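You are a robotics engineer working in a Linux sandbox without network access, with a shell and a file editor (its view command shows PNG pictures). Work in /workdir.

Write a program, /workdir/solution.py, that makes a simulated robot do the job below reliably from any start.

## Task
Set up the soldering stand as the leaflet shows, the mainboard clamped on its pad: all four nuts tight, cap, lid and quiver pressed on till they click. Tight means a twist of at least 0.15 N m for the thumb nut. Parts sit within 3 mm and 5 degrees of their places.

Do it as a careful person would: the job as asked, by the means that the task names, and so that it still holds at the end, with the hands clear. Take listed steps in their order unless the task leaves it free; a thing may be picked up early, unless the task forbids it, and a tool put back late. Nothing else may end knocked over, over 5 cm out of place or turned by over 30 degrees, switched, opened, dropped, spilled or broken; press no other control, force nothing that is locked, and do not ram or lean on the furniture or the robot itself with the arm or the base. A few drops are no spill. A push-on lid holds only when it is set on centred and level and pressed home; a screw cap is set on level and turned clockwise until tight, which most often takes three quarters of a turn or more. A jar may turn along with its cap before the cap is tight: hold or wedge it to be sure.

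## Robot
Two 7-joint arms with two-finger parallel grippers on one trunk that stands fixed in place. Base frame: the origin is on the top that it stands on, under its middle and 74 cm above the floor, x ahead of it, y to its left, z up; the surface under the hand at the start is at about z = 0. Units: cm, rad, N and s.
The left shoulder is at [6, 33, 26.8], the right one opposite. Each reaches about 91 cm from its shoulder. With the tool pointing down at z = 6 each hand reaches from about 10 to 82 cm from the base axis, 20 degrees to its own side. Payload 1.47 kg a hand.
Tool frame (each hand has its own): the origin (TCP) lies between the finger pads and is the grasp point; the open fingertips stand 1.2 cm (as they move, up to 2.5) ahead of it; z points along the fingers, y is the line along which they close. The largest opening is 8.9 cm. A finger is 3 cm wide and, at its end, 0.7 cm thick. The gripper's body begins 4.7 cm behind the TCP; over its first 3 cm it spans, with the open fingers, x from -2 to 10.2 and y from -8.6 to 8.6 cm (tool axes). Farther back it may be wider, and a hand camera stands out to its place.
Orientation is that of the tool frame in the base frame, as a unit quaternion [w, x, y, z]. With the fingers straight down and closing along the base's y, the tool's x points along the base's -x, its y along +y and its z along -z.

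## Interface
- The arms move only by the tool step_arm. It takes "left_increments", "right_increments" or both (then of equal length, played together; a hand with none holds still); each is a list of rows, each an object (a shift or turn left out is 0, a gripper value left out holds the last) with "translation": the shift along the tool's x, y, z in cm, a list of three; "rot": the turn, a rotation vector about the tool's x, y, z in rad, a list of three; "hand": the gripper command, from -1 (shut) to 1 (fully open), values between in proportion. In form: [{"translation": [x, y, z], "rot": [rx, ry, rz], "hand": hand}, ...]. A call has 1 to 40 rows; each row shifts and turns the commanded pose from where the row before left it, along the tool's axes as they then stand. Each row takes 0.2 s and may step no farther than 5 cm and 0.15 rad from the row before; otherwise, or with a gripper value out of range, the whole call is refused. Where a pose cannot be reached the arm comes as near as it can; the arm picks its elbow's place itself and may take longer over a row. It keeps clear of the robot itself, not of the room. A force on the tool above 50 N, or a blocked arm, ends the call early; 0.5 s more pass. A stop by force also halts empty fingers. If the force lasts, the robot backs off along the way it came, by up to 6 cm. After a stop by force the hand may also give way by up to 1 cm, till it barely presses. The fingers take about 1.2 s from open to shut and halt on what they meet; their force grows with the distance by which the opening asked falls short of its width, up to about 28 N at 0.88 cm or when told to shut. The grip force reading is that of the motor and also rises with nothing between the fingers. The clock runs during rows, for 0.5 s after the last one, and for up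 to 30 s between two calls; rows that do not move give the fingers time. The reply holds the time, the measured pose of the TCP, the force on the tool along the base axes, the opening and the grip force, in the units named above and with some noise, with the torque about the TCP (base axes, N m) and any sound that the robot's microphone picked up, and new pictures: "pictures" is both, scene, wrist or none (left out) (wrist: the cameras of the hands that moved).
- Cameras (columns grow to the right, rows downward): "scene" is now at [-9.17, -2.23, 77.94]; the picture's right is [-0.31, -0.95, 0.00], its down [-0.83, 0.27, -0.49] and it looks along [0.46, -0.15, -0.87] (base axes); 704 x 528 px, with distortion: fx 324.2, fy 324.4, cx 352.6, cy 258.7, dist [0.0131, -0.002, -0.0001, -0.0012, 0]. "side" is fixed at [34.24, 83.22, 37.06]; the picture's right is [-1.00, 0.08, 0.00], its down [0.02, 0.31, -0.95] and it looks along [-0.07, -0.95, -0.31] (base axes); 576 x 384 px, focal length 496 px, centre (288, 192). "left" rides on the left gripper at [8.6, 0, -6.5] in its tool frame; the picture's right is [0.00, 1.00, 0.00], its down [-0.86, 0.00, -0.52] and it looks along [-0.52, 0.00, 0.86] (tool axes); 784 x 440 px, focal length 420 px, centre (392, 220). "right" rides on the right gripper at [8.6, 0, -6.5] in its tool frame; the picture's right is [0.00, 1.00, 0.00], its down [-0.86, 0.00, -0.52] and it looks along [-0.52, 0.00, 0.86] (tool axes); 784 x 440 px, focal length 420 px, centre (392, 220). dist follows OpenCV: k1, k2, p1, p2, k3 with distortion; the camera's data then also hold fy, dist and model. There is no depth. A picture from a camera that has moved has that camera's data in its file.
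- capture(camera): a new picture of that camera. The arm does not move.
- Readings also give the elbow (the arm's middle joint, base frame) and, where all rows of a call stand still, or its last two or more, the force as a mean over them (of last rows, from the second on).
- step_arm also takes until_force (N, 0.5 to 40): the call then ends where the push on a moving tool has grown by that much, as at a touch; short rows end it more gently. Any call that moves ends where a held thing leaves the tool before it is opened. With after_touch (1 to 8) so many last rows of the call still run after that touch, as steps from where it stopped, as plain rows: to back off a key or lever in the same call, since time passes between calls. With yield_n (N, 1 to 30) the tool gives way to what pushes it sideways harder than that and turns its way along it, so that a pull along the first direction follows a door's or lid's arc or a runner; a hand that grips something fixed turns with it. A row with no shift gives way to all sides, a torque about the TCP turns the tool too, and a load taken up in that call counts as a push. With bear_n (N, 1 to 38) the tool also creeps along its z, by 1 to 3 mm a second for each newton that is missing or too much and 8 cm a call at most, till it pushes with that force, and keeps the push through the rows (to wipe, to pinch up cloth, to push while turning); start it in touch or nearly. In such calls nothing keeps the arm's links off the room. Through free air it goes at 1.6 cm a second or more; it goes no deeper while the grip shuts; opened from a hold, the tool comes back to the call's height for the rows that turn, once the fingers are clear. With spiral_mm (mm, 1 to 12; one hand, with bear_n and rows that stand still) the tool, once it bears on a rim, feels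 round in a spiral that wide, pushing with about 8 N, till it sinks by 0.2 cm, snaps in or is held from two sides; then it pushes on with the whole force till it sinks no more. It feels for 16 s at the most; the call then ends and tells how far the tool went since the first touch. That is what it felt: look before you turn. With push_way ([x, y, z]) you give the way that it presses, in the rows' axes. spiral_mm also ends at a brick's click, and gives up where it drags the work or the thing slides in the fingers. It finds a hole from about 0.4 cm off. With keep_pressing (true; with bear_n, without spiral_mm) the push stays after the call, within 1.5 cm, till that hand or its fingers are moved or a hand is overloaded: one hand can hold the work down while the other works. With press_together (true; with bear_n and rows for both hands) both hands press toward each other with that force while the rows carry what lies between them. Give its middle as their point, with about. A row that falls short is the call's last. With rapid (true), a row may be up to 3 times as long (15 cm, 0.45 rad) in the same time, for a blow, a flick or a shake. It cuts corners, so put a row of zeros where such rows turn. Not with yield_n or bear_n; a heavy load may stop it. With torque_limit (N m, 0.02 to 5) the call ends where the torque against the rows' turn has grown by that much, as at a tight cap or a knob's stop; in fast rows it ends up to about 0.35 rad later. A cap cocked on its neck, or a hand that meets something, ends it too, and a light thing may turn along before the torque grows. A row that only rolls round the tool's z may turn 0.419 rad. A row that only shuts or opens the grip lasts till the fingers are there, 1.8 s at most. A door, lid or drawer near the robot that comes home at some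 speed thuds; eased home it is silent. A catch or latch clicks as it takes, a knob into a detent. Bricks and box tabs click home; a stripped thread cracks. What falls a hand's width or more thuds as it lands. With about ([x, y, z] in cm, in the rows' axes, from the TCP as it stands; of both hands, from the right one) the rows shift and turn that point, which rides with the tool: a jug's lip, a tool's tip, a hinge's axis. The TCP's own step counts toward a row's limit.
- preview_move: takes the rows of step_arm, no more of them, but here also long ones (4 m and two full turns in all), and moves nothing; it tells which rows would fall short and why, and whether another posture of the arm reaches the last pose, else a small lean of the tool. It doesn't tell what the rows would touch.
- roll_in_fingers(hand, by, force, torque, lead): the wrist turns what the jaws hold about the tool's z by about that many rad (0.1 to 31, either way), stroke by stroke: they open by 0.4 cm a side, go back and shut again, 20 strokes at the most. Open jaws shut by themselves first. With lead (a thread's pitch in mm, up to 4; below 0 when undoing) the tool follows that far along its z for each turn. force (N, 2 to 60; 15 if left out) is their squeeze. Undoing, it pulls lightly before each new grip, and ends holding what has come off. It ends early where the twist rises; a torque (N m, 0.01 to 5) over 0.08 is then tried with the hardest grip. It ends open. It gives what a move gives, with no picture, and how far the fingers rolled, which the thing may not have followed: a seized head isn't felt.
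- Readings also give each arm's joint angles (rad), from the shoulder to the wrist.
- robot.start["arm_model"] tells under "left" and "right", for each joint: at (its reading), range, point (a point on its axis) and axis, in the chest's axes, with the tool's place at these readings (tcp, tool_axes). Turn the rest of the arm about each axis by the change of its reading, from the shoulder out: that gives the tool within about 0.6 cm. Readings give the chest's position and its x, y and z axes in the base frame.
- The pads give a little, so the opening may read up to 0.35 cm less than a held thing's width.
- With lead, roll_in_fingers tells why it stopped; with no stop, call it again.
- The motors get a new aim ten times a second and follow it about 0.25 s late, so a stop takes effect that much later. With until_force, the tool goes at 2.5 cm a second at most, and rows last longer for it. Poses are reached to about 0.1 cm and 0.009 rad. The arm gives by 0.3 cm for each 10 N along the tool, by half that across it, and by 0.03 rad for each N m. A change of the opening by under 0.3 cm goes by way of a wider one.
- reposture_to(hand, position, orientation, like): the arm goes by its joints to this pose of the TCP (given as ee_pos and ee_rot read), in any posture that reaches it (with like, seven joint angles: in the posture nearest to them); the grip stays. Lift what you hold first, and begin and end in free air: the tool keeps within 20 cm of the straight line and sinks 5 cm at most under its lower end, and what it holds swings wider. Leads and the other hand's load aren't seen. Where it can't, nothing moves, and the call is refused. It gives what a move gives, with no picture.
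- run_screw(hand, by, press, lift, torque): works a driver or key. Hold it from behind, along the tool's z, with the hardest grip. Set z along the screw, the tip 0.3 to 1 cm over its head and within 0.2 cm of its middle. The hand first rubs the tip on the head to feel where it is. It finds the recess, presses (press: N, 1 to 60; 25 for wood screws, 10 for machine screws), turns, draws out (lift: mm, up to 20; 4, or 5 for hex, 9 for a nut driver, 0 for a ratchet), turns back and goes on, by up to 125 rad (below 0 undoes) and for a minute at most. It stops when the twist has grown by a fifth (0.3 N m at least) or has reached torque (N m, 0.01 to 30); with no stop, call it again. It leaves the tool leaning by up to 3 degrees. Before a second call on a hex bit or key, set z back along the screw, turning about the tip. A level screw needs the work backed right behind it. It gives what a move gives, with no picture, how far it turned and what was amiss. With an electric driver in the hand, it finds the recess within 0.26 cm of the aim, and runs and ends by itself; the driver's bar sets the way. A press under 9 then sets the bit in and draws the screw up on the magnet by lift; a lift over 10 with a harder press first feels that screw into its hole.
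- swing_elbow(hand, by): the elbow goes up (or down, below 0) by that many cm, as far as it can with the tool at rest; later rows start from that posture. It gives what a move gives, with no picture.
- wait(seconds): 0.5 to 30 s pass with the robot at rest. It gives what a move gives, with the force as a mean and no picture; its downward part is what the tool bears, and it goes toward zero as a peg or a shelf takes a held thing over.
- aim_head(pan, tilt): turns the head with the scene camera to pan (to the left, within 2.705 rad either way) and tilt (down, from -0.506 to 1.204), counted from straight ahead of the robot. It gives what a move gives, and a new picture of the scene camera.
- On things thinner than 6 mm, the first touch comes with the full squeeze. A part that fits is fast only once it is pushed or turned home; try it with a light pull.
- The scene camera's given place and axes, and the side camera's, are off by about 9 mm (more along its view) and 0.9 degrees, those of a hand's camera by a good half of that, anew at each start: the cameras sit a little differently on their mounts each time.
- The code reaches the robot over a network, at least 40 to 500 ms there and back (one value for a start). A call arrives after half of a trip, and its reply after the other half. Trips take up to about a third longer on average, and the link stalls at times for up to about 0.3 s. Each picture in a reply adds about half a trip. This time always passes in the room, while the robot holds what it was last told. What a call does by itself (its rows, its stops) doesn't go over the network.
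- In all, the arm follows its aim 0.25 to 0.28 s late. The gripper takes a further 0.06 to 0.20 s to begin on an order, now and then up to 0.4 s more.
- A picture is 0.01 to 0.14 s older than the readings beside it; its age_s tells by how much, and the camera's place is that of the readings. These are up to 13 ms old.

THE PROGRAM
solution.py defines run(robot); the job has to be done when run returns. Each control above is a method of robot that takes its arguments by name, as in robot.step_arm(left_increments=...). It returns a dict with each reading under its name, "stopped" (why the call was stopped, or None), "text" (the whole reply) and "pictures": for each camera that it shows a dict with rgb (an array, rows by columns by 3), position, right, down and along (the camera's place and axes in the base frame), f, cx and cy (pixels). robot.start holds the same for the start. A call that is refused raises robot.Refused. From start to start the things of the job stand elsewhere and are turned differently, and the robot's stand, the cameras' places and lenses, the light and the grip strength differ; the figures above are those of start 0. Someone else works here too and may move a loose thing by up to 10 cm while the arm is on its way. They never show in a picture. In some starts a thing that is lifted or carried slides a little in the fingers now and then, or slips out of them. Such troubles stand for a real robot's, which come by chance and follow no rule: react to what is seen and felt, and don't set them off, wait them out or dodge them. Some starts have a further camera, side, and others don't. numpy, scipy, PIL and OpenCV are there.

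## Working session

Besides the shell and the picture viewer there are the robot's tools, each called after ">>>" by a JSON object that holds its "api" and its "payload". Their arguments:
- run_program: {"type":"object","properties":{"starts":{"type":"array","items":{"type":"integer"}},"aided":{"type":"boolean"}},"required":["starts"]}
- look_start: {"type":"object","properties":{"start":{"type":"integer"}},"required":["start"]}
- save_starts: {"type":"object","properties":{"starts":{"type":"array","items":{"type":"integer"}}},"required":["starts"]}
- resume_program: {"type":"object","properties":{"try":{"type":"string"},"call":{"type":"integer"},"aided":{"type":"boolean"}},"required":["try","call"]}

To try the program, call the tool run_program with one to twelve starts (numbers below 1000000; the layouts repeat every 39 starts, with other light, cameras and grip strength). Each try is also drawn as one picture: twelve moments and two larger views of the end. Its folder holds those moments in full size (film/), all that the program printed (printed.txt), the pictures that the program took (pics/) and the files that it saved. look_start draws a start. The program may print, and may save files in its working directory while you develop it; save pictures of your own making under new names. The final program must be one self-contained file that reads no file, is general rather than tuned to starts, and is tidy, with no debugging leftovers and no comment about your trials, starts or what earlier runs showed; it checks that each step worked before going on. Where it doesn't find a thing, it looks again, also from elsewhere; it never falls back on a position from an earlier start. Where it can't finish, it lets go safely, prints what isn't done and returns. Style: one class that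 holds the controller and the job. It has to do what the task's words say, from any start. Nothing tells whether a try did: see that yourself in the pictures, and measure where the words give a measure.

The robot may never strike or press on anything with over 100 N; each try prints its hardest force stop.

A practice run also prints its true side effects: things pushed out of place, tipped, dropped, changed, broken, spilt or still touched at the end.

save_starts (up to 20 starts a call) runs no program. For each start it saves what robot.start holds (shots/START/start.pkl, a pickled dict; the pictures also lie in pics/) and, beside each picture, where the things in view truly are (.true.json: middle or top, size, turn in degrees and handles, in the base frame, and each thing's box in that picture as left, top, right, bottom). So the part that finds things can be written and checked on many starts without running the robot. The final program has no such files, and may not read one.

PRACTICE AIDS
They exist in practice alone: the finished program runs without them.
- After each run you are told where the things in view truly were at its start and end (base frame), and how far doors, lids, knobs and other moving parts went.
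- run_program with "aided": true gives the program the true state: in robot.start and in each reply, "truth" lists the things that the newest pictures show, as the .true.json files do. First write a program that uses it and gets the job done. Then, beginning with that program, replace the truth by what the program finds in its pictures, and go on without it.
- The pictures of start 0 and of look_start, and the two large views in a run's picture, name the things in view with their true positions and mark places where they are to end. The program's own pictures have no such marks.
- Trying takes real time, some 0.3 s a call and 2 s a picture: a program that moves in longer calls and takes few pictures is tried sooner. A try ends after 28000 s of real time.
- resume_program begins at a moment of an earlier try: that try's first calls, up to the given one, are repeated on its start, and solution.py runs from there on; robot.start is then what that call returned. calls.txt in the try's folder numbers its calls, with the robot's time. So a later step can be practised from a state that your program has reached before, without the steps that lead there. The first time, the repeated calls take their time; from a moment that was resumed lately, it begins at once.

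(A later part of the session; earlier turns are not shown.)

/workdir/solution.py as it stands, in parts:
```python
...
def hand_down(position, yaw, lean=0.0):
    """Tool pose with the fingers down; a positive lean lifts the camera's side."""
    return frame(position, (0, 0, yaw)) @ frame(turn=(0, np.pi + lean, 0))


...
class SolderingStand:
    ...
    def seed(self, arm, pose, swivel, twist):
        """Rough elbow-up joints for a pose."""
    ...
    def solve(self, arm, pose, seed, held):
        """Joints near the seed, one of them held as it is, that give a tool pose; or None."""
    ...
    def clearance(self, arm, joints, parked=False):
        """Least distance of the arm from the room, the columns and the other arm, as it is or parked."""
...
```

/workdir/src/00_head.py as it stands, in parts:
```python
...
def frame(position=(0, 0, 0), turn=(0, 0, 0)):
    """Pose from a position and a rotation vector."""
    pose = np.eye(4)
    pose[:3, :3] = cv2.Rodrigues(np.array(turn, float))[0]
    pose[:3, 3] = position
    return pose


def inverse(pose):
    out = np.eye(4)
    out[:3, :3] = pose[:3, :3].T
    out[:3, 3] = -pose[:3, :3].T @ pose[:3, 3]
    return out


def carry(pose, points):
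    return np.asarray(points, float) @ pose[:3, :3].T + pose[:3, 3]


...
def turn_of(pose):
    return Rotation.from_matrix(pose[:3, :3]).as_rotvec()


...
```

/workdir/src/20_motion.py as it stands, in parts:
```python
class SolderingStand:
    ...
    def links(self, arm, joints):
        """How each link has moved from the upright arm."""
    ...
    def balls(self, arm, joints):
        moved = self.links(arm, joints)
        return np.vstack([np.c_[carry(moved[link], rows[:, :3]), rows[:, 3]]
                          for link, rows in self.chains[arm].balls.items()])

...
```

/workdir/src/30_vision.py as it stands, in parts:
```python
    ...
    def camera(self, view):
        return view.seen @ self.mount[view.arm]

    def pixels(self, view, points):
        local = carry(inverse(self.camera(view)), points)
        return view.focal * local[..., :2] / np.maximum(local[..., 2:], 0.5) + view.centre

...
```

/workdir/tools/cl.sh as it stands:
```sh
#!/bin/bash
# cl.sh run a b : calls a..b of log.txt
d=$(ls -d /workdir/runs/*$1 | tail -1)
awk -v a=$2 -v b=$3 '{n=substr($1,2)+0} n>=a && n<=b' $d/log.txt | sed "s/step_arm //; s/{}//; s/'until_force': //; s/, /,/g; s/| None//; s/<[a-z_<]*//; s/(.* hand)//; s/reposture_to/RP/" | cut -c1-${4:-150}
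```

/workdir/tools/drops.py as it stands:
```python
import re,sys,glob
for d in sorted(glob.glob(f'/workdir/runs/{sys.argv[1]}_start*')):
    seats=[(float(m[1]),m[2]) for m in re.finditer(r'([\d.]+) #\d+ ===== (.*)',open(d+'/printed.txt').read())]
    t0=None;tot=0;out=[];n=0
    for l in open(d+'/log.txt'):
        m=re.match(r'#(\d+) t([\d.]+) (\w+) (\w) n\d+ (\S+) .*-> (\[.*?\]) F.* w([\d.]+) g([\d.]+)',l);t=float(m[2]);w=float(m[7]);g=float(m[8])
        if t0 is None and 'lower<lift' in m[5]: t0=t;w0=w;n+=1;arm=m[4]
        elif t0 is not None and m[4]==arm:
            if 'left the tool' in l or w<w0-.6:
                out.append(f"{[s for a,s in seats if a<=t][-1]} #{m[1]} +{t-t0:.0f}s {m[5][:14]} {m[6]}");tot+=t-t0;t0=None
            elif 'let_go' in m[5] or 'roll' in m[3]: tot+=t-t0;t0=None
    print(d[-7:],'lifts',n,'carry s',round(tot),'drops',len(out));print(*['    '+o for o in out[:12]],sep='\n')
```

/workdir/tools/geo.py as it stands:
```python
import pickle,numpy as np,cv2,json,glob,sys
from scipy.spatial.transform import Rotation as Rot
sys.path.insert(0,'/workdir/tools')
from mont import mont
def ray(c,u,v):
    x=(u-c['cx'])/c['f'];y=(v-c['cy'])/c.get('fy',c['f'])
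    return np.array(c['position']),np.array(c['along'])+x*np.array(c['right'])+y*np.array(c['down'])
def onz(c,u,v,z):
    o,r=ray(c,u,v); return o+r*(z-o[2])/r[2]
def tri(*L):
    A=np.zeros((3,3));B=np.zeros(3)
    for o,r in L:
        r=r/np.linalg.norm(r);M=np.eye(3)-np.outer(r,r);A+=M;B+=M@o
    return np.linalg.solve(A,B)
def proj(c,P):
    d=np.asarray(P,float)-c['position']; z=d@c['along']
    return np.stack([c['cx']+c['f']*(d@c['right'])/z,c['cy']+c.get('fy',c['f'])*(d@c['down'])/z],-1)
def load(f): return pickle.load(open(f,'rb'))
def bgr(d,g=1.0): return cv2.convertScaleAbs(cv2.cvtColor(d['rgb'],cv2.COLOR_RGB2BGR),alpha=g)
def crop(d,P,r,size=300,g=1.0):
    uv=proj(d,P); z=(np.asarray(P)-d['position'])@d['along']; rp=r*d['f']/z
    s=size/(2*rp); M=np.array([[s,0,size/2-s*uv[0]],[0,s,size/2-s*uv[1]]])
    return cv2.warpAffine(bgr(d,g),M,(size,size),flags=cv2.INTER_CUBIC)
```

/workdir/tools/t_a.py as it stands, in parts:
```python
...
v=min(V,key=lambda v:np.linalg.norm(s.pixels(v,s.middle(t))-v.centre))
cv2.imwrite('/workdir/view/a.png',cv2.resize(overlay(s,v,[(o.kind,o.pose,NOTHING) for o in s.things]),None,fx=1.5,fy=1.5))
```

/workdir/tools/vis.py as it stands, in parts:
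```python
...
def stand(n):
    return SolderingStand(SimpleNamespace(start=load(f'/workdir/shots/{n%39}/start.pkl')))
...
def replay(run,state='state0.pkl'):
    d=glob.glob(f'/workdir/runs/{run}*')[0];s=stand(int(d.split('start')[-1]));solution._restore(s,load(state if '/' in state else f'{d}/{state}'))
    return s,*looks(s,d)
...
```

```bash
cd /workdir/tools && python3 - <<'E'
from vis import *
import solution
s=stand(1)
arm='right'
for sw in (0,.5,-.5,1,-1,1.4,-1.4):
  for z in (3,8,14):
    row=[]
    for R in (17,18,19,20,21,22,24):
        p=hand_down((6+R,-33,z),np.pi/2+.3)
        q=s.solve(arm,p,s.seed(arm,p,sw,0),2)
        row.append('  --  ' if q is None else f'{s.clearance(arm,q,True):5.1f} ')
    print(f'sw{sw:5.1f} z{z:2d}',''.join(row), '' if q is None else q.round(2))
o=load('/workdir/runs/012_start4/prev.pkl');print(o[0]['text']);print(o[12]['text'])
E
```

```text
sw  0.0 z 3   --    --    --    --    --    --    2.4  [ 0.   -0.31  0.    3.06  0.    0.39  1.27]
sw  0.0 z 8   --    --    --    --    --    1.5   3.4  [ 0.   -0.56  0.    3.02  0.    0.68  1.27]
sw  0.0 z14   0.8   1.7   2.3   3.1   3.8   4.6   6.2  [ 0.   -0.75  0.    2.93  0.    0.96  1.27]
sw  0.5 z 3   --    --    --    --    --    0.9   2.8  [-0.37 -0.33  0.5   3.04  0.39  0.42  1.02]
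sw  0.5 z 8   --    --    --    --    1.1   2.0   3.8  [-0.39 -0.61  0.5   3.01  0.43  0.73  0.98]
sw  0.5 z14   0.8   1.8   2.8   3.7   4.4   5.2   6.7  [-0.47 -0.83  0.5   2.91  0.42  1.04  0.93]
sw -0.5 z 3   --    --    --    --    --    0.9   2.8  [ 0.37 -0.33 -0.5   3.04 -0.39  0.42  1.53]
sw -0.5 z 8   --    --    --    --    1.1   2.0   3.8  [ 0.39 -0.61 -0.5   3.01 -0.42  0.73  1.56]
sw -0.5 z14   0.8   1.8   2.8   3.7   4.4   5.2   6.7  [ 0.47 -0.83 -0.5   2.91 -0.42  1.04  1.61]
sw  1.0 z 3   --    --    --    --    1.3   2.2   3.9  [-0.75 -0.45  1.    3.01  0.8   0.53  0.74]
sw  1.0 z 8   --    --    0.3  -0.0   0.1   0.6   2.6  [-0.82 -0.86  1.    2.96  0.89  0.97  0.64]
sw  1.0 z14   --    --    --    --    --   -8.1  -6.3  [-1.09 -1.34  1.    2.84  0.96  1.51  0.44]
sw -1.0 z 3   --    --    --    --    1.3   2.2   3.9  [ 0.75 -0.45 -1.    3.01 -0.8   0.53  1.8 ]
sw -1.0 z 8   --    --    1.0   1.9   2.8   3.6   5.3  [ 0.82 -0.86 -1.    2.96 -0.89  0.97  1.9 ]
sw -1.0 z14   --    --    --    --    --    5.8   7.8  [ 1.09 -1.34 -1.    2.84 -0.96  1.51  2.1 ]
sw  1.4 z 3   --    --    --   -4.2  -4.2  -3.4   0.0  [-1.06 -0.9   1.4   2.95  1.26  0.95  0.44]
sw  1.4 z 8   --    --    --    --    --    --    --   
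sw  1.4 z14   --    --    --    --    --    --    --   
sw -1.4 z 3   --    --    --    1.9   2.9   3.9   4.7  [ 1.07 -0.9  -1.4   2.95 -1.26  0.95  2.1 ]
sw -1.4 z 8   --    --    --    --    --    --    --   
sw -1.4 z14   --    --    --    --    --    --    --   
right hand would fall short: row 12, 13, 14, 15, 16, 17, 18, 19, 20, 21, 22, 23, 24, 25, 26, 27, 28, 29, 30, 31, 32, 33, 34, 35, 36, 37, 38, 39 (row 12: the arm would meet the robot's body; short by 0.9 cm and 0.0 rad; no clear posture reaches the last pose from here)
right hand would fall short: row 17, 18, 19, 20, 21, 22, 23, 24, 25, 26, 27, 28, 29, 30, 31, 32, 33, 34, 35, 36, 37, 38, 39 (row 17: the arm would meet the robot's body; short by 0.6 cm and 0.0 rad; no clear posture reaches the last pose from here)
```

```bash
cd /workdir/tools && python3 - <<'E'
from vis import *
s=stand(1)
arm='right'
for tw in (-.5,-.9,-1.2,-1.5,-1.8,.9,1.2,1.5):
  for z in (3,8,14):
    row=[];p=hand_down((6+26,-33,z),np.pi/2+.3);q=s.seed(arm,p,tw*.8,0);q[4]=tw;last=None
    for R in (26,24,22,21,20,19,18,17,16):
        p=hand_down((6+R,-33,z),np.pi/2+.3)
        q2=s.solve(arm,p,q,4)
        if q2 is not None: q=last=q2
        row.append('  --  ' if q2 is None else f'{s.clearance(arm,q,True):5.1f} ')
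    print(f'tw{tw:5.1f} z{z:2d}',''.join(row), '' if last is None else (last.round(2),s.balls(arm,last)[2,:3].round()))
E
```

```text
tw -0.5 z 3   4.7   3.0   1.0   --    --    --    --    --    --   (array([ 0.35, -0.43, -0.54,  3.11, -0.5 ,  0.46,  1.58]), array([ -1., -38.,  55.]))
tw -0.5 z 8   5.9   4.0   2.1   1.2   --    --    --    --    --   (array([ 0.36, -0.8 , -0.52,  3.1 , -0.5 ,  0.84,  1.6 ]), array([-10., -42.,  50.]))
tw -0.5 z14   8.5   6.9   5.3   4.5   3.8   2.8   1.8   0.8  -0.1  (array([ 0.47, -1.4 , -0.5 ,  3.09, -0.5 ,  1.44,  1.72]), array([-18., -48.,  36.]))
tw -0.9 z 3   4.7   4.3   2.2   1.1   --    --    --    --    --   (array([ 0.62, -0.59, -0.95,  3.1 , -0.9 ,  0.61,  1.83]), array([ -3., -44.,  53.]))
tw -0.9 z 8   7.3   5.3   3.4   2.5   1.6   --    --    --    --   (array([ 0.66, -1.08, -0.92,  3.08, -0.9 ,  1.11,  1.88]), array([-11., -51.,  43.]))
tw -0.9 z14   9.8   7.8   5.8   4.8   3.8   2.8   1.8   0.8  -0.1  (array([ 1.07, -1.87, -0.86,  3.01, -0.9 ,  1.95,  2.23]), array([ -4., -60.,  21.]))
tw -1.2 z 3   4.7   4.7   3.4   2.3   1.2   --    --    --    --   (array([ 0.78, -0.89, -1.23,  3.1 , -1.2 ,  0.9 ,  2.  ]), array([ -6., -52.,  47.]))
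tw -1.2 z 8   8.6   6.7   4.9   3.9   3.0   2.1   1.2   --    --   (array([ 0.88, -1.69, -1.19,  3.1 , -1.2 ,  1.71,  2.11]), array([ -9., -59.,  25.]))
tw -1.2 z14   9.8   --    --    --    --    --    --    --    --   (array([ 1.45, -1.81, -1.07,  2.73, -1.2 ,  1.98,  2.33]), array([  7., -62.,  22.]))
tw -1.5 z 3   4.7   4.7   4.3   3.2   2.1   1.0   --    --    --   (array([ 0.87, -1.54, -1.5 ,  3.1 , -1.5 ,  1.54,  2.1 ]), array([ -9., -59.,  28.]))
tw -1.5 z 8   --    --    --    --    --    --    --    --    --   
tw -1.5 z14   --    --    --    --    --    --    --    --    --   
tw -1.8 z 3   --    --    --    --    --    --    --    --    --   
tw -1.8 z 8   --    --    --    --    --    --    --    --    --   
tw -1.8 z14   --    --    --    --    --    --    --    --    --   
tw  0.9 z 3   4.7   4.3   2.2   1.1   --    --    --    --    --   (array([-0.62, -0.59,  0.95,  3.1 ,  0.9 ,  0.61,  0.71]), array([ -3., -22.,  53.]))
tw  0.9 z 8   3.1   2.2   1.7   1.8   1.6   --    --    --    --   (array([-0.66, -1.08,  0.92,  3.08,  0.9 ,  1.11,  0.66]), array([-11., -15.,  43.]))
tw  0.9 z14  -3.5  -4.7  -5.5  -5.8  -6.0  -6.1  -6.3  -6.6  -7.0  (array([-1.07, -1.87,  0.86,  3.01,  0.9 ,  1.95,  0.31]), array([-4., -6., 21.]))
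tw  1.2 z 3   3.0   2.1   1.4   1.3   1.2   --    --    --    --   (array([-0.78, -0.89,  1.23,  3.1 ,  1.2 ,  0.9 ,  0.54]), array([ -6., -14.,  47.]))
tw  1.2 z 8  -5.0  -6.5  -7.0  -6.7  -6.0  -5.0  -3.9   --    --   (array([-0.88, -1.69,  1.19,  3.1 ,  1.2 ,  1.71,  0.43]), array([-9., -7., 25.]))
tw  1.2 z14  -2.8   --    --    --    --    --    --    --    --   (array([-1.45, -1.81,  1.07,  2.73,  1.2 ,  1.98,  0.21]), array([ 7., -4., 22.]))
tw  1.5 z 3  -6.5  -7.9  -7.9  -7.2  -5.9  -4.3   --    --    --   (array([-0.87, -1.54,  1.5 ,  3.1 ,  1.5 ,  1.54,  0.44]), array([-9., -7., 28.]))
tw  1.5 z 8   --    --    --    --    --    --    --    --    --   
tw  1.5 z14   --    --    --    --    --    --    --    --    --   
```

```bash
cd /workdir/tools && python3 - <<'E'
from vis import *
s=stand(1)
arm='right'
def trace(R,z,sign):
    ch=s.chains[arm];p=hand_down((6+R,-33,z),np.pi/2)
    q=s.solve(arm,hand_down((6+max(R,26),-33,z),np.pi/2),s.seed(arm,hand_down((6+max(R,26),-33,z),np.pi/2),0,0),2)
    out=[];prev=None
    for it in range(200):
        for _ in range(6):
            moved=s.links(arm,q);tool=moved[7]@ch.tool
            e=np.r_[p[:3,3]-tool[:3,3],30*turn_of(p@inverse(tool))]
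            ax=np.einsum("nij,nj->ni",moved[:7,:3,:3],ch.axes);pt=np.einsum("nij,nj->ni",moved[:7,:3,:3],ch.points)+moved[:7,:3,3]
            J=np.c_[np.cross(ax,tool[:3,3]-pt),30*ax].T
            st=np.linalg.pinv(J)@e;q=q+st/max(1,abs(st).max()/.2)
        n=np.linalg.svd(J)[2][-1]
        if prev is None: n=n*np.sign(n[2])*sign
        elif n@prev<0: n=-n
        prev=n
        if it%12==0 and it<110: out.append((q.round(2),round(s.clearance(arm,q,True),1)))
        q=q+.05*n
    return out
for R,z in ((19,3),(22,3),(24,14),(30,12)):
    print(R,z)
    for o in trace(R,z,-1): print('  ',*o)
E
```

```text
19 3
   [ 0.   -0.58  0.    3.23  0.    0.49  1.57] -2.5
   [ 0.17 -0.58 -0.35  3.22 -0.4   0.51  1.79] -2.2
   [ 0.38 -0.63 -0.71  3.19 -0.76  0.6   2.  ] -1.4
   [ 0.61 -0.78 -1.05  3.15 -1.06  0.78  2.19] -0.4
   [ 0.78 -1.08 -1.31  3.12 -1.3   1.09  2.33] 0.5
   [ 0.86 -1.46 -1.47  3.11 -1.47  1.47  2.4 ] 1.0
   [ 0.88 -1.87 -1.61  3.1  -1.62  1.86  2.41] 1.0
   [ 0.82 -2.25 -1.77  3.12 -1.79  2.25  2.36] -0.9
   [ 0.65 -2.54 -2.04  3.15 -2.03  2.55  2.22] -7.2
   [ 0.4  -2.68 -2.39  3.18 -2.33  2.7   2.04] -9.6
22 3
   [ 0.   -0.4   0.    3.12  0.    0.42  1.57] 0.4
   [ 0.24 -0.41 -0.37  3.11 -0.35  0.44  1.79] 0.7
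   [ 0.5  -0.46 -0.74  3.09 -0.67  0.5   1.99] 1.4
   [ 0.75 -0.6  -1.08  3.05 -0.98  0.65  2.2 ] 2.5
   [ 0.94 -0.89 -1.33  3.02 -1.24  0.93  2.36] 3.5
   [ 1.03 -1.28 -1.46  3.   -1.42  1.3   2.45] 4.2
   [ 1.06 -1.69 -1.55  2.99 -1.57  1.7   2.48] 4.3
   [ 1.05 -2.11 -1.63  3.   -1.72  2.09  2.45] 3.0
   [ 0.96 -2.49 -1.78  3.02 -1.92  2.45  2.35] -5.6
   [ 0.76 -2.73 -2.06  3.06 -2.21  2.68  2.17] -9.5
24 14
   [ 0.   -0.75  0.    2.93  0.    0.96  1.57] 6.2
   [ 0.32 -0.79 -0.34  2.92 -0.29  1.    1.8 ] 6.4
   [ 0.63 -0.91 -0.66  2.9  -0.57  1.11  2.04] 7.1
   [ 0.92 -1.13 -0.9   2.86 -0.82  1.32  2.26] 7.4
   [ 1.17 -1.46 -1.03  2.82 -1.02  1.62  2.46] 7.4
   [ 1.39 -1.82 -1.05  2.79 -1.16  1.98  2.63] 7.4
   [ 1.65 -2.17 -0.95  2.75 -1.24  2.35  2.77] 4.3
   [ 1.98 -2.43 -0.73  2.72 -1.27  2.67  2.91] -1.4
   [ 2.37 -2.57 -0.41  2.69 -1.24  2.91  3.07] -3.7
   [ 2.75 -2.61 -0.09  2.63 -1.1   3.09  3.31] -4.2
30 12
   [ 0.   -0.42 -0.    2.78  0.    0.77  1.57] 10.3
   [ 0.36 -0.45 -0.38  2.78 -0.23  0.79  1.75] 10.4
   [ 0.7  -0.54 -0.74  2.76 -0.48  0.86  1.94] 10.8
   [ 1.   -0.74 -1.02  2.73 -0.75  1.01  2.16] 11.6
   [ 1.22 -1.07 -1.18  2.7  -1.01  1.27  2.36] 12.6
   [ 1.39 -1.45 -1.22  2.66 -1.2   1.62  2.51] 13.4
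   [ 1.55 -1.84 -1.17  2.64 -1.35  2.    2.61] 11.8
   [ 1.76 -2.21 -1.03  2.63 -1.48  2.38  2.67] 3.0
   [ 2.06 -2.49 -0.78  2.62 -1.61  2.7   2.68] -2.6
   [ 2.43 -2.64 -0.44  2.64 -1.76  2.93  2.62] -5.0
```

```bash
cd /workdir
echo 64; python3 tools/lg.py 013_start64 640 2000 "locate|plan|=====|short|rolled|examine|FAIL|follow nut" 62
```

```text
64
669#301  short [. -.01 .28] [.1,.0,1.1] T
673#303 ===== 6 bar
691#310 locate bar [39.64 21.87 1.31] 3 .87
691#310 plan bar left direct .95 [. -. 2.62] lean 0 slants [3,0] to [24.7 -6.8 2.1] 0 
717#322  short [.02 -.02 -.02] [.2,.6,.9] T
720#324 ===== 7 bar
734#330 locate bar [44.24 21.79 1.37] 3 .87
734#330 plan bar left direct 1.31 [. . 2.32] lean 0 slants [3,0] to [30.3 -5.8 2.1] 0 
759#342  short [-.03 -.05 1.21] [.7,.4,-.6] T
762#343  short [-. -.06 .17] [-.5,.4,1.1] T
766#345 ===== 8 nut
786#354 ODD travel<views_from<views_on<l None right hand out of reach,approached as far as the arm can: row 3 (row 3: the arm would meet the robot's body; short by .4 cm and .0 rad)
803#362 locate nut [5.14 20.2 .07] 3 .86
803#362 plan nut left detour .53 [-.7 . 2.66] lean 0 slants [0,0] to [54. 29. .1] 0 
827#371 locate nut [21.07 25.51 .58] 2 .86
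827#371 plan nut left direct .1 [. . 2.81] lean 0 slants [0,0] to [25.5 -10.7 2.6] 0 
843#379 follow nut [.06 .05 -.] -.0 .84
884#396 locate nut [24.63 30.02 .55] 0 .9
884#396 plan nut left direct .08 [. . 2.81] lean 0 slants [0,0] to [25.5 -10.7 2.6] 0 
892#400 follow nut [.01 -.01 .] -.0 .81
933#417 locate nut [29.33 11.73 1.06] 90 .82
933#417 plan nut left detour 3.81 [-1.54 . 2.26] lean 80 slants [10,70] to [23. 6.1 .2] 10 
948#420 follow nut [-.01 .03 .] .007 .89
991#437 locate nut [29.35 11.66 1.08] 90 .82
991#437 plan nut left detour 3.6 [-1.54 . 2.11] lean 80 slants [10,70] to [23.1 6.1 .2] 10 
1007#440 follow nut [-.01 .03 -.] .006 .89
1049#458 locate nut [23.06 6.1 .07] 3 .88
1049#458 plan nut right direct .1 [. . 2.81] lean 0 slants [0,0] to [25.5 -10.7 2.6] 0 
1061#463 follow nut [-.1 -.04 -.] -.0 .82
1079#472  short [-.02 . .57] [.8,-.1,-1.2] T
1085#473  short [-.01 .03 .5] [.7,-.2,.2] nd): it sank and bears again,or is held fro 
1147#474  rolled 19.373 [-.08 -.07 .22] None 
1207#475  rolled 15.533 [-.11 -.13 -.01] None 
1232#476  rolled 2.566 [-.06 -.09 -.06] the twist at the wrist rose to the torque asked for 
1245#477  rolled .017 [-.05 -.04 -.08] the twist at the wrist rose to the torque asked for 
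1248#479 follow nut [-.03 -.04 -.] -.0 .86
1248#479 ===== 9 nut
1264#486 locate nut [24.54 30.07 .62] 2 .91
1264#486 plan nut left direct .18 [. . 2.81] lean 0 slants [0,0] to [24.1 -2.9 2.7] 0 
1277#493 follow nut [.05 .04 .] .0 .78
1324#513 ODD travel<views_from<views_on<l None right hand out of reach,approached as far as the arm can: row 3 (row 3: the arm would meet the robot's body; short by .6 cm and .0 rad)
1345#522 locate nut [5.12 20.18 .1] 2 .86
1345#522 plan nut left detour .59 [-.7 . 2.66] lean 0 slants [0,0] to [23. 6. .1] 0 
1377#534 locate nut [21.28 25.56 .58] 5 .79
1377#534 plan nut left direct .23 [. . 2.81] lean 0 slants [0,0] to [24.1 -2.9 2.7] 0 
1386#538 follow nut [-.13 -.02 .] -.0 .85
1426#555 locate nut [24.58 30.11 .58] 0 .9
1426#555 plan nut right direct .65 [. . 2.81] lean 0 slants [0,0] to [24.1 -2.9 2.7] 0 
1438#560 follow nut [-.05 -.05 -.] -.0 .86
1458#569  short [-.01 -.02 .59] [-.5,-1.2,.8] T
1465#570  short [.01 -.03 .54] [-1.2,.8,.5] nd): it sank and bears again,or is held fro 
1527#571  rolled 18.326 [-.02 -.05 .25] None 
1587#572  rolled 15.708 [-.05 -.04 -.2] None 
1621#573  rolled 4.712 [-.06 -.05 -.33] the twist at the wrist rose to the torque asked for 
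1666#574  rolled 4.765 [-.04 -.03 -.35] the twist at the wrist rose to the torque asked for 
1681#575  rolled 1.1 [-.01 -.1 -.35] the twist at the wrist rose to the torque asked for 
1684#577 follow nut [.01 -.01 .] .0 .64
1684#577 ===== 10 nut
1728#598 locate nut [5.12 20.2 .08] 3 .86
1728#598 plan nut left detour .91 [-1.1 . 2.66] lean 0 slants [0,0] to [23. 6. .1] 0 
1750#609 follow nut [.06 .03 .] -.0 .84
1808#634 ODD travel<views_from<views_on<l None right hand out of reach,approached as far as the arm can: row 3 (row 3: the arm would meet the robot's body; short by .4 cm and .0 rad) stops so far: 1
... 69
```

```bash
cd /workdir && tools/cl.sh 013_start64 362 396 170 | grep -v "RP\|rise" | head -30; python3 tools/lg.py 013_start64 1808 2700 "locate|plan|=====|short|rolled|examine|FAIL|ODD" 22; echo 71;  python3 tools/lg.py 013_start71 7470 8300 "locate|plan|=====|short|rolled|examine|FAIL|ODD" 24
```

```text
#362 t803.2 r n2 travel  -> [12.07,15.09,9.42] F[0.1,0.6,-0.6] w8.9 g0.1  | 
#368 t818.4 r n1 travel  -> [22.08,24.93,13.57] F[0.0,1.0,0.4] w8.9 g0.1  | 
#371 t826.9 r n1 travel  -> [20.12,21.62,12.92] F[-0.3,-0.9,0.2] w8.9 g0.0  | 
#378 t841.6 l n3 travel  -> [21.04,25.6,7.91] F[-0.1,-0.4,-0.7] w2.19 g0.0  | 
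#379 t843.0 l n1 grip  -> [21.04,25.59,7.93] F[0.0,0.0,0.2] w3.62 g0.1  | 
#380 t845.4 l n7 lower {4.0} -> [21.17,25.57,4.86] F[0.4,-0.6,0.2] w3.62 g0.0  | 
#381 t848.6 l n12 lower {3.0} -> [21.14,25.55,3.4] F[0.8,-0.6,-0.4] w3.62 g0.0  | 
#382 t850.1 l n1 grip  -> [21.07,25.6,3.44] F[0.7,-0.5,-0.2] w2.18 g28.3  | 
#383 t853.3 l n11 lower {9.0} -> [21.01,25.64,7.91] F[-0.5,0.4,-0.2] w2.18 g27.8  | 
#386 t859.4 l n4 travel  -> [20.97,25.73,4.91] F[1.1,0.5,-1.1] w2.18 g28.5  | 
#387 t863.1 l n16 lower {2.0} -> [21.06,25.63,3.36] F[0.2,0.1,0.8] w2.18 g27.8 | row 15 : TOUCH | 
#388 t864.5 l n1 grip  -> [21.05,25.63,3.36] F[0.2,-0.3,0.1] w2.96 g0.1  | 
#389 t866.2 l n5 let_go  -> [21.02,25.64,7.96] F[1.0,0.1,0.7] w3.0 g0.1  | 
#391 t869.7 l n1 grip  -> [24.86,23.8,14.05] F[-0.8,-0.2,0.8] w8.87 g0.1  | 
#394 t877.6 l n1 travel  -> [24.44,31.1,13.53] F[0.7,-0.5,-0.4] w8.87 g0.1  | 
#396 t883.7 l n1 travel  -> [24.08,28.97,13.54] F[-0.5,0.0,0.3] w8.87 g0.0  | 
1834#645 locate nut [5.16 20.18 .08] 2 .84
1834#645 plan nut left detour .95 [-1.1 . 2.66] lean 0 slants [0,0] to [23. 6. .1] 0 
1909#678 ODD travel<views_from<views_on<l None right hand out of reach,approached as far as the arm can: row 3 (row 3: the arm would meet the robot's body; short by .4 cm and .0 rad) stops so far: 1
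1939#691 locate nut [5.06 20.21 .07] 1 .79
1939#691 plan nut left detour .93 [-1.1 . 2.66] lean 0 slants [0,0] to [23. 6. .1] 0 
2012#723 locate nut [21.25 25.41 .77] 2 .86
2012#723 plan nut left direct .1 [. . 2.81] lean 0 slants [0,0] to [30.9 -9.8 2.7] 0 
2072#750 ODD travel<views_from<views_on<l None right hand out of reach,approached as far as the arm can: row 3 (row 3: the arm would meet the robot's body; short by .4 cm and .0 rad) stops so far: 1
2090#759 ODD travel<views_from<views_on<l None right hand out of reach,approached as far as the arm can: row 1 (row 1: the arm would meet the other arm; short by .9 cm and .0 rad) stops so far: 1
2090#759 locate nut [5.07 20.2 .07] 2 .88
2090#759 plan nut left detour .99 [-1.1 . 2.66] lean 0 slants [0,0] to [23. 6. .1] 0 
2167#794 ODD travel<views_from<views_on<l None right hand out of reach,approached as far as the arm can: row 3 (row 3: the arm would meet the robot's body; short by .6 cm and .0 rad) stops so far: 1
2186#802 ODD travel<views_from<views_on<l None right hand out of reach,approached as far as the arm can: row 1 (row 1: the arm would meet the other arm; short by 1.2 cm and .0 rad) stops so far: 1
2200#809 locate nut [5.09 20.23 .06] 1 .83
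2200#809 plan nut left detour .98 [-1.1 . 2.66] lean 0 slants [0,0] to [23. 6. .1] 0 
2269#839 ODD travel<views_from<views_on<l None right hand out of reach,approached as far as the arm can: row 3 (row 3: the arm would meet the robot's body; short by .4 cm and .0 rad) stops so far: 1
2294#851 locate nut [5.14 20.14 .05] 1 .84
2294#851 plan nut left detour 1.47 [.15 . 2.95] lean 10 slants [10,10] to [30. 6. .1] 0 
2315#859 ODD travel<seize<attempt<fill<ru None left hand out of reach,approached as far as the arm can: row 3 (row 3: the arm would meet the robot's body; short by .7 cm and .0 rad) stops so far: 2
2320#861 ODD rise<park<travel<views_from< None left hand out of reach,approached as far as the arm can: row 3 (row 3: the arm would meet the robot's body; short by 1.2 cm and .0 rad) stops so far: 2
2343#871 locate nut [21.11 25.45 .62] 1 .88
2343#871 plan nut left direct .19 [. . 2.81] lean 0 slants [0,0] to [30.9 -9.8 2.7] 0 
... 40
71
7475#3272  rolled .017 [-.06 .08 -.25] the twist at the wrist rose to the torque asked for 
7478#3274 ===== 11 nut
7494#3283 locate nut [16.32 -23.65 .09] 1 .86
7494#3283 plan nut right direct .11 [. . 2.81] lean 0 slants [0,0] to [37.3 -33.3 2.6] 0 
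7551#3312 locate nut [16.29 -23.55 .01] 1 .85
7551#3312 plan nut right direct .19 [. . 2.81] lean 0 slants [0,0] to [37.3 -33.3 2.6] 0 
7609#3341 locate nut [16.34 -23.46 .06] 1 .86
7609#3341 plan nut right direct .34 [. . 2.81] lean 0 slants [0,0] to [37.3 -33.3 2.6] 0 
7663#3370 locate nut [16.28 -23.44 -.02] 1 .86
7663#3370 plan nut right direct 3.11 [. . 2.81] lean 0 slants [0,0] to [37.3 -33.3 2.6] 0 
7719#3399 locate nut [16.28 -23.46 .07] 0 .87
7719#3399 plan nut right direct 3.19 [. . 2.81] lean 0 slants [0,0] to [37.3 -33.3 2.6] 0 
7775#3428 locate nut [16.21 -23.43 -.] 0 .87
7775#3428 plan nut right direct 3.34 [. . 2.81] lean 0 slants [0,0] to [37.3 -33.3 2.6] 0 
7832#3457 locate nut [16.17 -23.36 .02] 0 .86
7832#3457 plan nut right direct 6.11 [. . 2.81] lean 0 slants [0,0] to [37.3 -33.3 2.6] 0 
7887#3486 locate nut [16.23 -23.39 .] 1 .86
7887#3486 plan nut right direct 6.19 [. . 2.81] lean 0 slants [0,0] to [37.3 -33.3 2.6] 0 
7920#3504 FAILED 11 nut
7920#3504 ===== inspect
7934#3511 examine bar [.08 -.08 -.02] .2 .79
7934#3511 examine bar [-.04 -.01 .] .7 .88
7934#3511 examine nut [. . .] .9 .89
7934#3511 examine nut [.03 .01 .] 1.5 .89
... 25
```

```bash
cd /workdir && echo 46; python3 tools/lg.py 013_start46 4430 4800 "locate|plan|=====|short|press|examine|FAIL|ODD|POST" 12; echo 67;  python3 tools/lg.py 013_start67 1060 1600 "locate|plan|=====|short|follow bar|hold|examine|FAIL|ODD" 26; grep -h "above 50\|50 N\|blocked" runs/013_start*/log.txt | cut -c1-260 | head
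```

```text
46
4432#1550  short [-.03 -.03 .09] [1.5,.0,-1.4] T
4435#1552 ===== 14 cap
4454#1559 locate cap [49.64 -50.91 .45] 26 .68
4454#1559 plan cap right direct 1.74 [.58 . 2.99] lean 10 slants [16,10] to [18.5 -19.2 4.1] 0 
4471#1567 POSTURE refused: it found no way there; nothing moved q[-.41,.03,-.06,2.31,.36,.67,2.08] LIKE[.68,-.27,-.33,2.52,1.48,-.07,-.13] pos[54.1,-24.6,25.0]
4503#1578 locate base [29.62 -22.43 .05] 0 .65
4515#1584  short [-.06 .02 .94] [-1.5,-.2,.9] T
4517#1585  short [-.11 .05 .89] [-1.5,-.9,1.0] T
4519#1586  short [-.31 -.04 .35] [-.4,-.7,1.8] nd): it sank and bears again,or is held fro 
4522#1587  pressed 12.0 [-.29 -.02 .33] [-.2,-.1,.9] T[]
4524#1588  pressed 17.0 [-.29 .02 .26] [-1.2,-.6,1.9] T[]
4527#1589  pressed 22.0 [-.29 .01 .16] [.1,-.5,-.4] T[]
... 32
67
1061#470 follow bar [.08 .01 -.] .007 .9
1061#470 ===== 7 bar
1077#477 locate bar [38.62 6.33 1.29] 1 .7
1077#477 plan bar right direct .61 [. -. 2.62] lean 0 slants [0,0] to [23.3 -23.2 2.1] 0 
1085#481 follow bar [.01 -.05 .] -.001 .89
1092#484 hold bar [-.01 -.02 2.39] change [-.02 -.02 -.] [-. -.004 -.011] .84
1139#502 locate bar [49.94 -68.05 .08] 1 .83
1139#502 plan bar right direct 6.68 [. -. 2.62] lean 0 slants [0,0] to [23.3 -23.2 2.1] 0 
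1148#506 follow bar [-.04 .03 -.] -.0 .9
1155#509 hold bar [-.01 -.02 2.31] change [.02 -.02 -.] [-. -.001 -.005] .84
1193#527 locate bar [49.91 -68.04 .05] 1 .84
1193#527 plan bar right direct 12.68 [. -. 2.62] lean 0 slants [0,0] to [23.3 -23.2 2.1] 0 
1201#531 follow bar [-.02 -.01 -.] -.001 .89
1208#534 hold bar [-.07 -.02 2.3] change [-.02 -.02 -.] [-. -.003 -.006] .84
1247#552 locate bar [49.93 -68.17 .01] 1 .83
1247#552 plan bar right direct 18.68 [. -. 2.62] lean 0 slants [0,0] to [23.3 -23.2 2.1] 0 
1255#556 follow bar [. .02 -.] -.0 .9
1262#559 hold bar [-.04 -.02 2.31] change [-.01 -.02 -.] [-. . -.008] .84
1303#577 locate bar [49.95 -68.24 .05] 0 .82
1303#577 plan bar right direct 24.69 [. -. 2.62] lean 0 slants [0,0] to [23.3 -23.2 2.1] 0 
1312#581 follow bar [. .02 -.] -.0 .91
1319#584 hold bar [-.02 -.02 2.29] change [-.02 -.02 -.] [-. -.001 -.011] .83
1358#602 locate bar [49.87 -68.34 .09] 1 .84
1358#602 plan bar right direct 30.69 [. -. 2.62] lean 0 slants [0,0] to [23.3 -23.2 2.1] 0 
1366#606 follow bar [-.02 .03 .] .0 .89
1373#609 hold bar [.01 -.02 2.31] change [.03 -.02 -.] [-. -.002 -.009] .84
... 38
#705 t1537.3 step_arm l n4 travel<set_down<attempt<fill {} -> [56.25, 34.73, 4.36] F[0.0, 0.2, 0.3] w1.3 g27.9 | row 4 (left hand): the arm was blocked (forearm on something outside) | the left forearm leant on something, up to 34 N / stops so far: 1
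#754 t1653.6 step_arm l n4 travel<set_down<attempt<fill {} -> [56.33, 34.98, 4.23] F[-0.4, 0.0, -0.3] w1.29 g27.5 | row 4 (left hand): the arm was blocked (forearm on something outside) | the left forearm leant on something, up to 25 N / stops so far: 2
#775 t1705.5 step_arm l n7 lower<close_on<seize<attempt {'until_force': 4.0} -> [56.52, 34.89, 6.06] F[0.4, -0.3, 0.0] w2.76 g0.0 | row 7 (left hand): the arm was blocked (forearm on something outside) | the left forearm leant on something, up to 53 N / hardes
#620 t1776.3 step_arm l n16 lower<set_down<free_hand<att {'until_force': 2.0} -> [4.39, 19.42, 2.98] F[0.2, -0.3, 0.7] w2.17 g28.2 | row 13 (left hand): the arm was blocked (arm near the robot's body) | stops so far: 1
#844 t2278.9 reposture_to r n0 swing<swing<assume<travel<vi {} -> [-16.55, -3.85, 89.83] F[-2.4, -1.8, 0.7] w8.89 g0.0 | stopped (right hand): the arm was blocked (arm near the robot's body) | stops so far: 2 / stopped (right hand): the arm was blocked (arm ne
#489 t1106.5 reposture_to r n0 swing<assume<travel<set_down {} -> [58.86, -35.77, 40.92] F[0.6, -0.5, -1.4] w1.41 g27.7 | stopped (right hand): the force on the tool passed its limit at 50 N (the readings are from after the stop) | stops so far: 1, the hardest
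#490 t1109.2 reposture_to r n0 swing<assume<travel<set_down {} -> [50.27, -49.08, 35.53] F[-0.4, 0.7, -0.1] w1.41 g28.0 | None | stops so far: 1, the hardest at 50 N / q[0.1, -0.02, -0.64, 1.73, 0.37, 1.48, 0.55]
#491 t1113.0 reposture_to r n0 swing<assume<travel<set_down {} -> [49.96, -67.96, 13.93] F[-0.8, -0.5, -0.6] w1.41 g27.6 | None | stops so far: 1, the hardest at 50 N / q[-0.66, 0.39, -0.01, 1.78, 0.01, 0.96, 2.42]
#492 t1114.7 step_arm r n4 travel<set_down<free_hand<at {} -> [50.01, -68.06, 4.15] F[0.5, -0.3, 0.0] w1.41 g28.1 | None | stops so far: 1, the hardest at 50 N
#493 t1118.5 step_arm r n16 lower<set_down<free_hand<att {'until_force': 2.0} -> [49.94, -68.04, 2.72] F[1.3, -0.9, -0.3] w1.41 g27.8 | row 15 (right hand): TOUCH | stops so far: 1, the hardest at 50 N
```

```bash
cd /workdir && echo 52;  python3 tools/lg.py 013_start52 1190 2400 "locate|plan|=====|short|examine|FAIL|ODD" 44
```

```text
52
1196#551 locate mainboard [38.84 -9.42 1.62] 9 .49
1209#555 locate mainboard [39.67 5.41 1.57] 3 .41
1225#560 locate mainboard [39.47 5.59 1.6] 1 .36
1239#564 locate mainboard [38.1 .08 1.76] 2 .49
1239#564 FAILED 1 mainboard
1239#564 ===== 2 spacer
1253#569 locate spacer [52. 23.83 .71] 89 .75
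1253#569 plan spacer left detour 4.73 [-1.3 . 2.37] lean 90 slants [1,70] to [20. .2 .3] 20 
1309#592 locate spacer [44.69 39.38 .05] 1 .83
1309#592 plan spacer left direct .0 [. . 2.77] lean 0 slants [0,0] to [29.2 2.3 1.] 0 
1336#605  short [.07 -.03 2.26] [.1,.5,.6] T
1338#606  short [.05 -.02 2.24] [-1.9,.5,.7] T
1341#607  short [-.03 .04 -.05] [-.2,1.1,.4] d): it sank and bears again,or is held from 
1345#609 ===== 3 spacer
1360#616 locate spacer [48.95 1.4 .03] 1 .8
1360#616 plan spacer left direct .23 [. . 2.77] lean 0 slants [0,0] to [37.2 2.3 1.] 0 
1384#628  short [.08 -.07 3.08] [.1,.6,.4] T
1391#633  short [.04 .02 3.12] [-.2,.2,.6] T
1398#638  short [.02 -.12 3.12] [.6,-.4,.6] T
1430#652 locate spacer [49.26 6.18 .04] 1 .78
1430#652 plan spacer left direct .18 [. . 2.77] lean 0 slants [0,0] to [37.2 2.3 1.] 0 
1454#664  short [.1 .02 3.11] [-.7,.3,1.1] T
1461#669  short [-.04 -.11 3.07] [-.2,-.9,.5] T
1468#674  short [.04 .01 3.09] [-.4,.3,-.2] T
1501#689 locate spacer [52.05 23.74 .65] 89 .76
1501#689 plan spacer left detour 4.4 [-1.29 . 2.47] lean 80 slants [9,70] to [57.9 35. .1] 10 
1537#705 ODD travel<set_down<attempt<fill stopped in row 4 (left hand): the arm was blocked (forearm on something outside)
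1569#720 locate spacer [52.08 23.78 .64] 89 .75
1569#720 plan spacer left detour 1.95 [-.11 . 2.26] lean 100 slants [9,9] to [58.5 35. .7] 91 
1622#742 locate spacer [57.66 35. .64] 85 .66
1622#742 plan spacer left detour 3.84 [-1.69 . 2.22] lean 80 slants [5,70] to [57.9 35. .1] 10 
1654#754 ODD travel<set_down<attempt<fill stopped in row 4 (left hand): the arm was blocked (forearm on something outside)
1688#769 locate spacer [57.75 35.17 .68] 89 .74
1688#769 plan spacer left detour 4.07 [-.89 . 2.73] lean 20 slants [71,10] to [58.1 35. .1] 10 
1706#775 ODD lower<close_on<seize<attempt stopped in row 7 (left hand): the arm was blocked (forearm on something outside)
1725#785 locate spacer [48.99 1.4 .02] 0 .79
1725#785 plan spacer left direct .23 [. . 2.77] lean 0 slants [0,0] to [37.2 2.3 1.1] 0 
1743#794 ODD rise<views_from<views_on<loc stopped in row 1 (left hand): the held thing left the tool
1760#801 locate spacer [49.23 6.22 .04] 1 .79
1760#801 plan spacer left direct .19 [. . 2.77] lean 0 slants [0,0] to [37.2 2.3 1.1] 0 
1784#813  short [.05 -.02 3.04] [-.7,.8,.3] T
1791#818  short [.08 .03 3.13] [-.3,-1.6,1.1] T
1798#823  short [-.01 -.07 3.04] [-.6,-.4,1.1] T
1814#830 FAILED 3 spacer
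... 45
```

```bash
cd /workdir && grep -h "^#48[5-9] \|^#490 " runs/013_start67/log.txt | sed 's/<[a-z_<]*//; s/stops so far[^/]*//' | cut -c1-330; python3 tools/lg.py 013_start46 4454 4800 "hold|follow|locate|plan|=====|short|press|examine|FAIL|ODD" 26; grep -h "^#70[3-5] " runs/013_start52/log.txt | cut -c1-250; cd tools; python3 -c "
from vis import *
for r in ('013_start52','013_start67'): print(replay(r)[0].room)"
```

```text
#485 t1095.2 step_arm r n11 lower {'until_force': 9.0} -> [38.47, 6.22, 8.44] F[-0.5, 0.4, 0.2] w1.41 g28.2 | None | 
#486 t1096.5 step_arm r n2 rise {} -> [38.3, 6.11, 14.01] F[0.4, 0.2, -0.6] w1.41 g28.0 | None | 
#487 t1099.0 reposture_to r n0 swing {} -> [47.91, 3.6, 30.48] F[-0.9, 0.3, -0.8] w1.41 g28.1 | None | q[1.29, -0.15, -0.43, 2.32, 1.31, -0.02, -1.32]
#487 t1099.0 reposture_to r n0 swing {} -> [47.91, 3.6, 30.48] F[-0.9, 0.3, -0.8] w1.41 g28.1 | refused: it found no way there; nothing moved | q[1.29, -0.15, -0.43, 2.32, 1.31, -0.02, -1.32] / LIKE[1.78, -0.53, -0.94, 2.61, 2.6, -0.94, -1.89] pos[24.3, -22.7, 14.0] other[0.03, -0.5, -0.02, 1.65, -0.01, 2.0, -1.86]
#487 t1099.0 reposture_to r n0 swing {} -> [47.91, 3.6, 30.48] F[-0.9, 0.3, -0.8] w1.41 g28.1 | refused: it found no way there; nothing moved | q[1.29, -0.15, -0.43, 2.32, 1.31, -0.02, -1.32] / LIKE[1.79, -0.54, -0.96, 2.61, 2.6, -0.94, 1.24] pos[24.3, -22.7, 14.0] other[0.03, -0.5, -0.02, 1.65, -0.01, 2.0, -1.86]
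#487 t1099.0 reposture_to r n0 swing {} -> [47.91, 3.6, 30.48] F[-0.9, 0.3, -0.8] w1.41 g28.1 | refused: it found no way there; nothing moved | q[1.29, -0.15, -0.43, 2.32, 1.31, -0.02, -1.32] / LIKE[1.78, -0.53, -0.94, 2.61, 2.6, -0.94, -1.89] pos[24.3, -22.7, 14.0] other[0.03, -0.5, -0.02, 1.65, -0.01, 2.0, -1.86]
#487 t1099.0 reposture_to r n0 swing {} -> [47.91, 3.6, 30.48] F[-0.9, 0.3, -0.8] w1.41 g28.1 | refused: it found no way there; nothing moved | q[1.29, -0.15, -0.43, 2.32, 1.31, -0.02, -1.32] / LIKE[1.79, -0.54, -0.96, 2.61, 2.6, -0.94, 1.24] pos[24.3, -22.7, 14.0] other[0.03, -0.5, -0.02, 1.65, -0.01, 2.0, -1.86]
#487 t1099.0 reposture_to r n0 swing {} -> [47.91, 3.6, 30.48] F[-0.9, 0.3, -0.8] w1.41 g28.1 | refused: it found no way there; nothing moved | q[1.29, -0.15, -0.43, 2.32, 1.31, -0.02, -1.32] / LIKE[0.88, 0.23, 0.0, 2.02, -0.0, 0.89, -0.73] pos[38.6, 6.3, 14.0] other[0.03, -0.5, -0.02, 1.65, -0.01, 2.0, -1.86]
#488 t1103.9 reposture_to r n0 swing {} -> [50.04, -20.88, 50.56] F[0.2, 0.1, 0.3] w1.41 g28.1 | None | q[0.96, -0.83, -0.76, 2.45, 1.76, 0.6, -1.31]
#489 t1106.5 reposture_to r n0 swing {} -> [58.86, -35.77, 40.92] F[0.6, -0.5, -1.4] w1.41 g27.7 | stopped (right hand): the force on the tool passed its limit at 50 N (the readings are from after the stop) | / stopped (right hand): the force on the tool passed its limit at 50 N (the readings are from after the stop); the comman
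#490 t1109.2 reposture_to r n0 swing {} -> [50.27, -49.08, 35.53] F[-0.4, 0.7, -0.1] w1.41 g28.0 | None | / q[0.1, -0.02, -0.64, 1.73, 0.37, 1.48, 0.55]
4459#1562 follow cap [-.07 .04 .] .023 .48
4466#1565 hold cap [.89 -. 2.47] change [.17 -. .] [-. -.001 -.] .36
4482#1571 hold cap [.88 .01 2.46] change [-.01 .01 -.] [-. . -.] .4
4482#1571 follow base [-.01 .08 -.01] .004 .5
4503#1578 locate base [29.62 -22.43 .05] 0 .65
4512#1582 hold cap [.89 .01 2.46] change [. . .] [. -.001 .] .41
4512#1582 follow base [-.03 .16 -.03] -.005 .54
4515#1584  short [-.06 .02 .94] [-1.5,-.2,.9] T
4517#1585  short [-.11 .05 .89] [-1.5,-.9,1.0] T
4519#1586  short [-.31 -.04 .35] [-.4,-.7,1.8] nd): it sank and bears again,or is held fro 
4522#1587  pressed 12.0 [-.29 -.02 .33] [-.2,-.1,.9] T[]
4524#1588  pressed 17.0 [-.29 .02 .26] [-1.2,-.6,1.9] T[]
4527#1589  pressed 22.0 [-.29 .01 .16] [.1,-.5,-.4] T[]
4531#1591 follow cap [-.31 -.03 .] .0 .58
4531#1591 follow base [-.02 .01 -.02] .002 .57
4531#1591 follow cap [-.13 .01 -.] .0 .54
4555#1600 locate cap [18.22 -19.39 4.] 11 .66
4555#1600 plan cap left direct .41 [. . 2.75] lean 0 slants [11,0] to [18.5 -19.1 4.1] 0 
4566#1605 follow cap [-.02 .09 .] -.002 .38
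4581#1612 locate cap [18.23 -19.39 4.2] 14 .62
4581#1612 plan cap left direct .49 [. . 2.75] lean 0 slants [14,0] to [18.5 -19.1 4.1] 0 
4592#1617 follow cap [.02 -.03 .] -.006 .39
4607#1624 locate cap [18.11 -19.35 4.32] 10 .65
4607#1624 plan cap left direct .47 [. . 2.75] lean 0 slants [10,0] to [18.5 -19.1 4.1] 0 
4616#1629 follow cap [-.01 -.05 .] -.001 .35
4632#1636 locate cap [18.06 -19.35 4.37] 11 .68
... 45
#703 t1533.3 reposture_to l n0 swing<swing<assume<travel<se {} -> [54.51, 4.86, 24.4] F[0.3, -0.4, 0.0] w1.3 g28.2 | None | q[-0.62, 0.74, 1.2, 2.57, -0.05, -1.06, -0.48]
#704 t1535.4 reposture_to l n0 swing<assume<travel<set_down {} -> [56.06, 34.92, 14.01] F[0.0, -0.5, 0.5] w1.3 g27.5 | None | q[-0.96, 0.79, 0.95, 2.7, 0.07, -1.28, -0.66]
#705 t1537.3 step_arm l n4 travel<set_down<attempt<fill {} -> [56.25, 34.73, 4.36] F[0.0, 0.2, 0.3] w1.3 g27.9 | row 4 (left hand): the arm was blocked (forearm on something outside) | the left forearm leant on something, up to 34 N / stops so far: 1
namespace(back=np.float64(75.5), right=np.float64(-64.5), easels=[(np.float64(54.0), np.float64(-23.0), np.float64(18.5)), (np.float64(54.5), np.float64(59.5), np.float64(103.0))])
namespace(back=np.float64(66.0), right=np.float64(-84.5), easels=[(np.float64(44.0), np.float64(-42.5), np.float64(-1.5)), (np.float64(45.0), np.float64(40.5), np.float64(85.5))])
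```

```bash
cd /workdir/tools && grep -h "^#489 " ../runs/013_start67/log.txt | cut -c300-900; cat > t_b.py <<'E'
from vis import *
s,L,view=replay('013_start46','state14.pkl')
ims=[]
for i,l in enumerate(L):
    if 1553<=l['call']<=1605 and len(ims)<12:
        v=view(i);c=np.array([49.64,-50.91,1.0]) if l['call']<1566 else np.array([18.4,-19.2,4.8])
        if l['call'] in (1571,1582): c=carry(v.tool,(0.9,0,2.5))
        if l['call'] in range(1572,1580): continue
        u=s.pixels(v,c);k=250/(7*420/np.linalg.norm(c-s.camera(v)[:3,3]));A=np.array([[k,0,125-k*u[0]],[0,k,125-k*u[1]]])
        im=cv2.warpAffine(cv2.convertScaleAbs(v.image[...,::-1],alpha=2),A,(250,250),flags=cv2.INTER_CUBIC);cv2.putText(im,str(l['call']),(2,12),0,.4,(0,255,255),1);ims.append(im)
ims=(ims+[ims[0]*0]*10)[:10]
cv2.imwrite('/workdir/view/a.png',np.vstack([np.hstack(ims[:5]),np.hstack(ims[5:])]))
E
python3 t_b.py
```

```text
rce on the tool passed its limit at 50 N (the readings are from after the stop); the commanded pose is now the measured one / q[0.4, -0.0, -0.83, 1.82, 1.02, 1.38, -0.85] / LIKE[-0.19, 0.23, -0.41, 2.0, 0.37, 0.45, -2.45] pos[58.1, -66.2, 21.9] other[0.03, -0.5, -0.02, 1.65, -0.01, 2.0, -1.86]
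```

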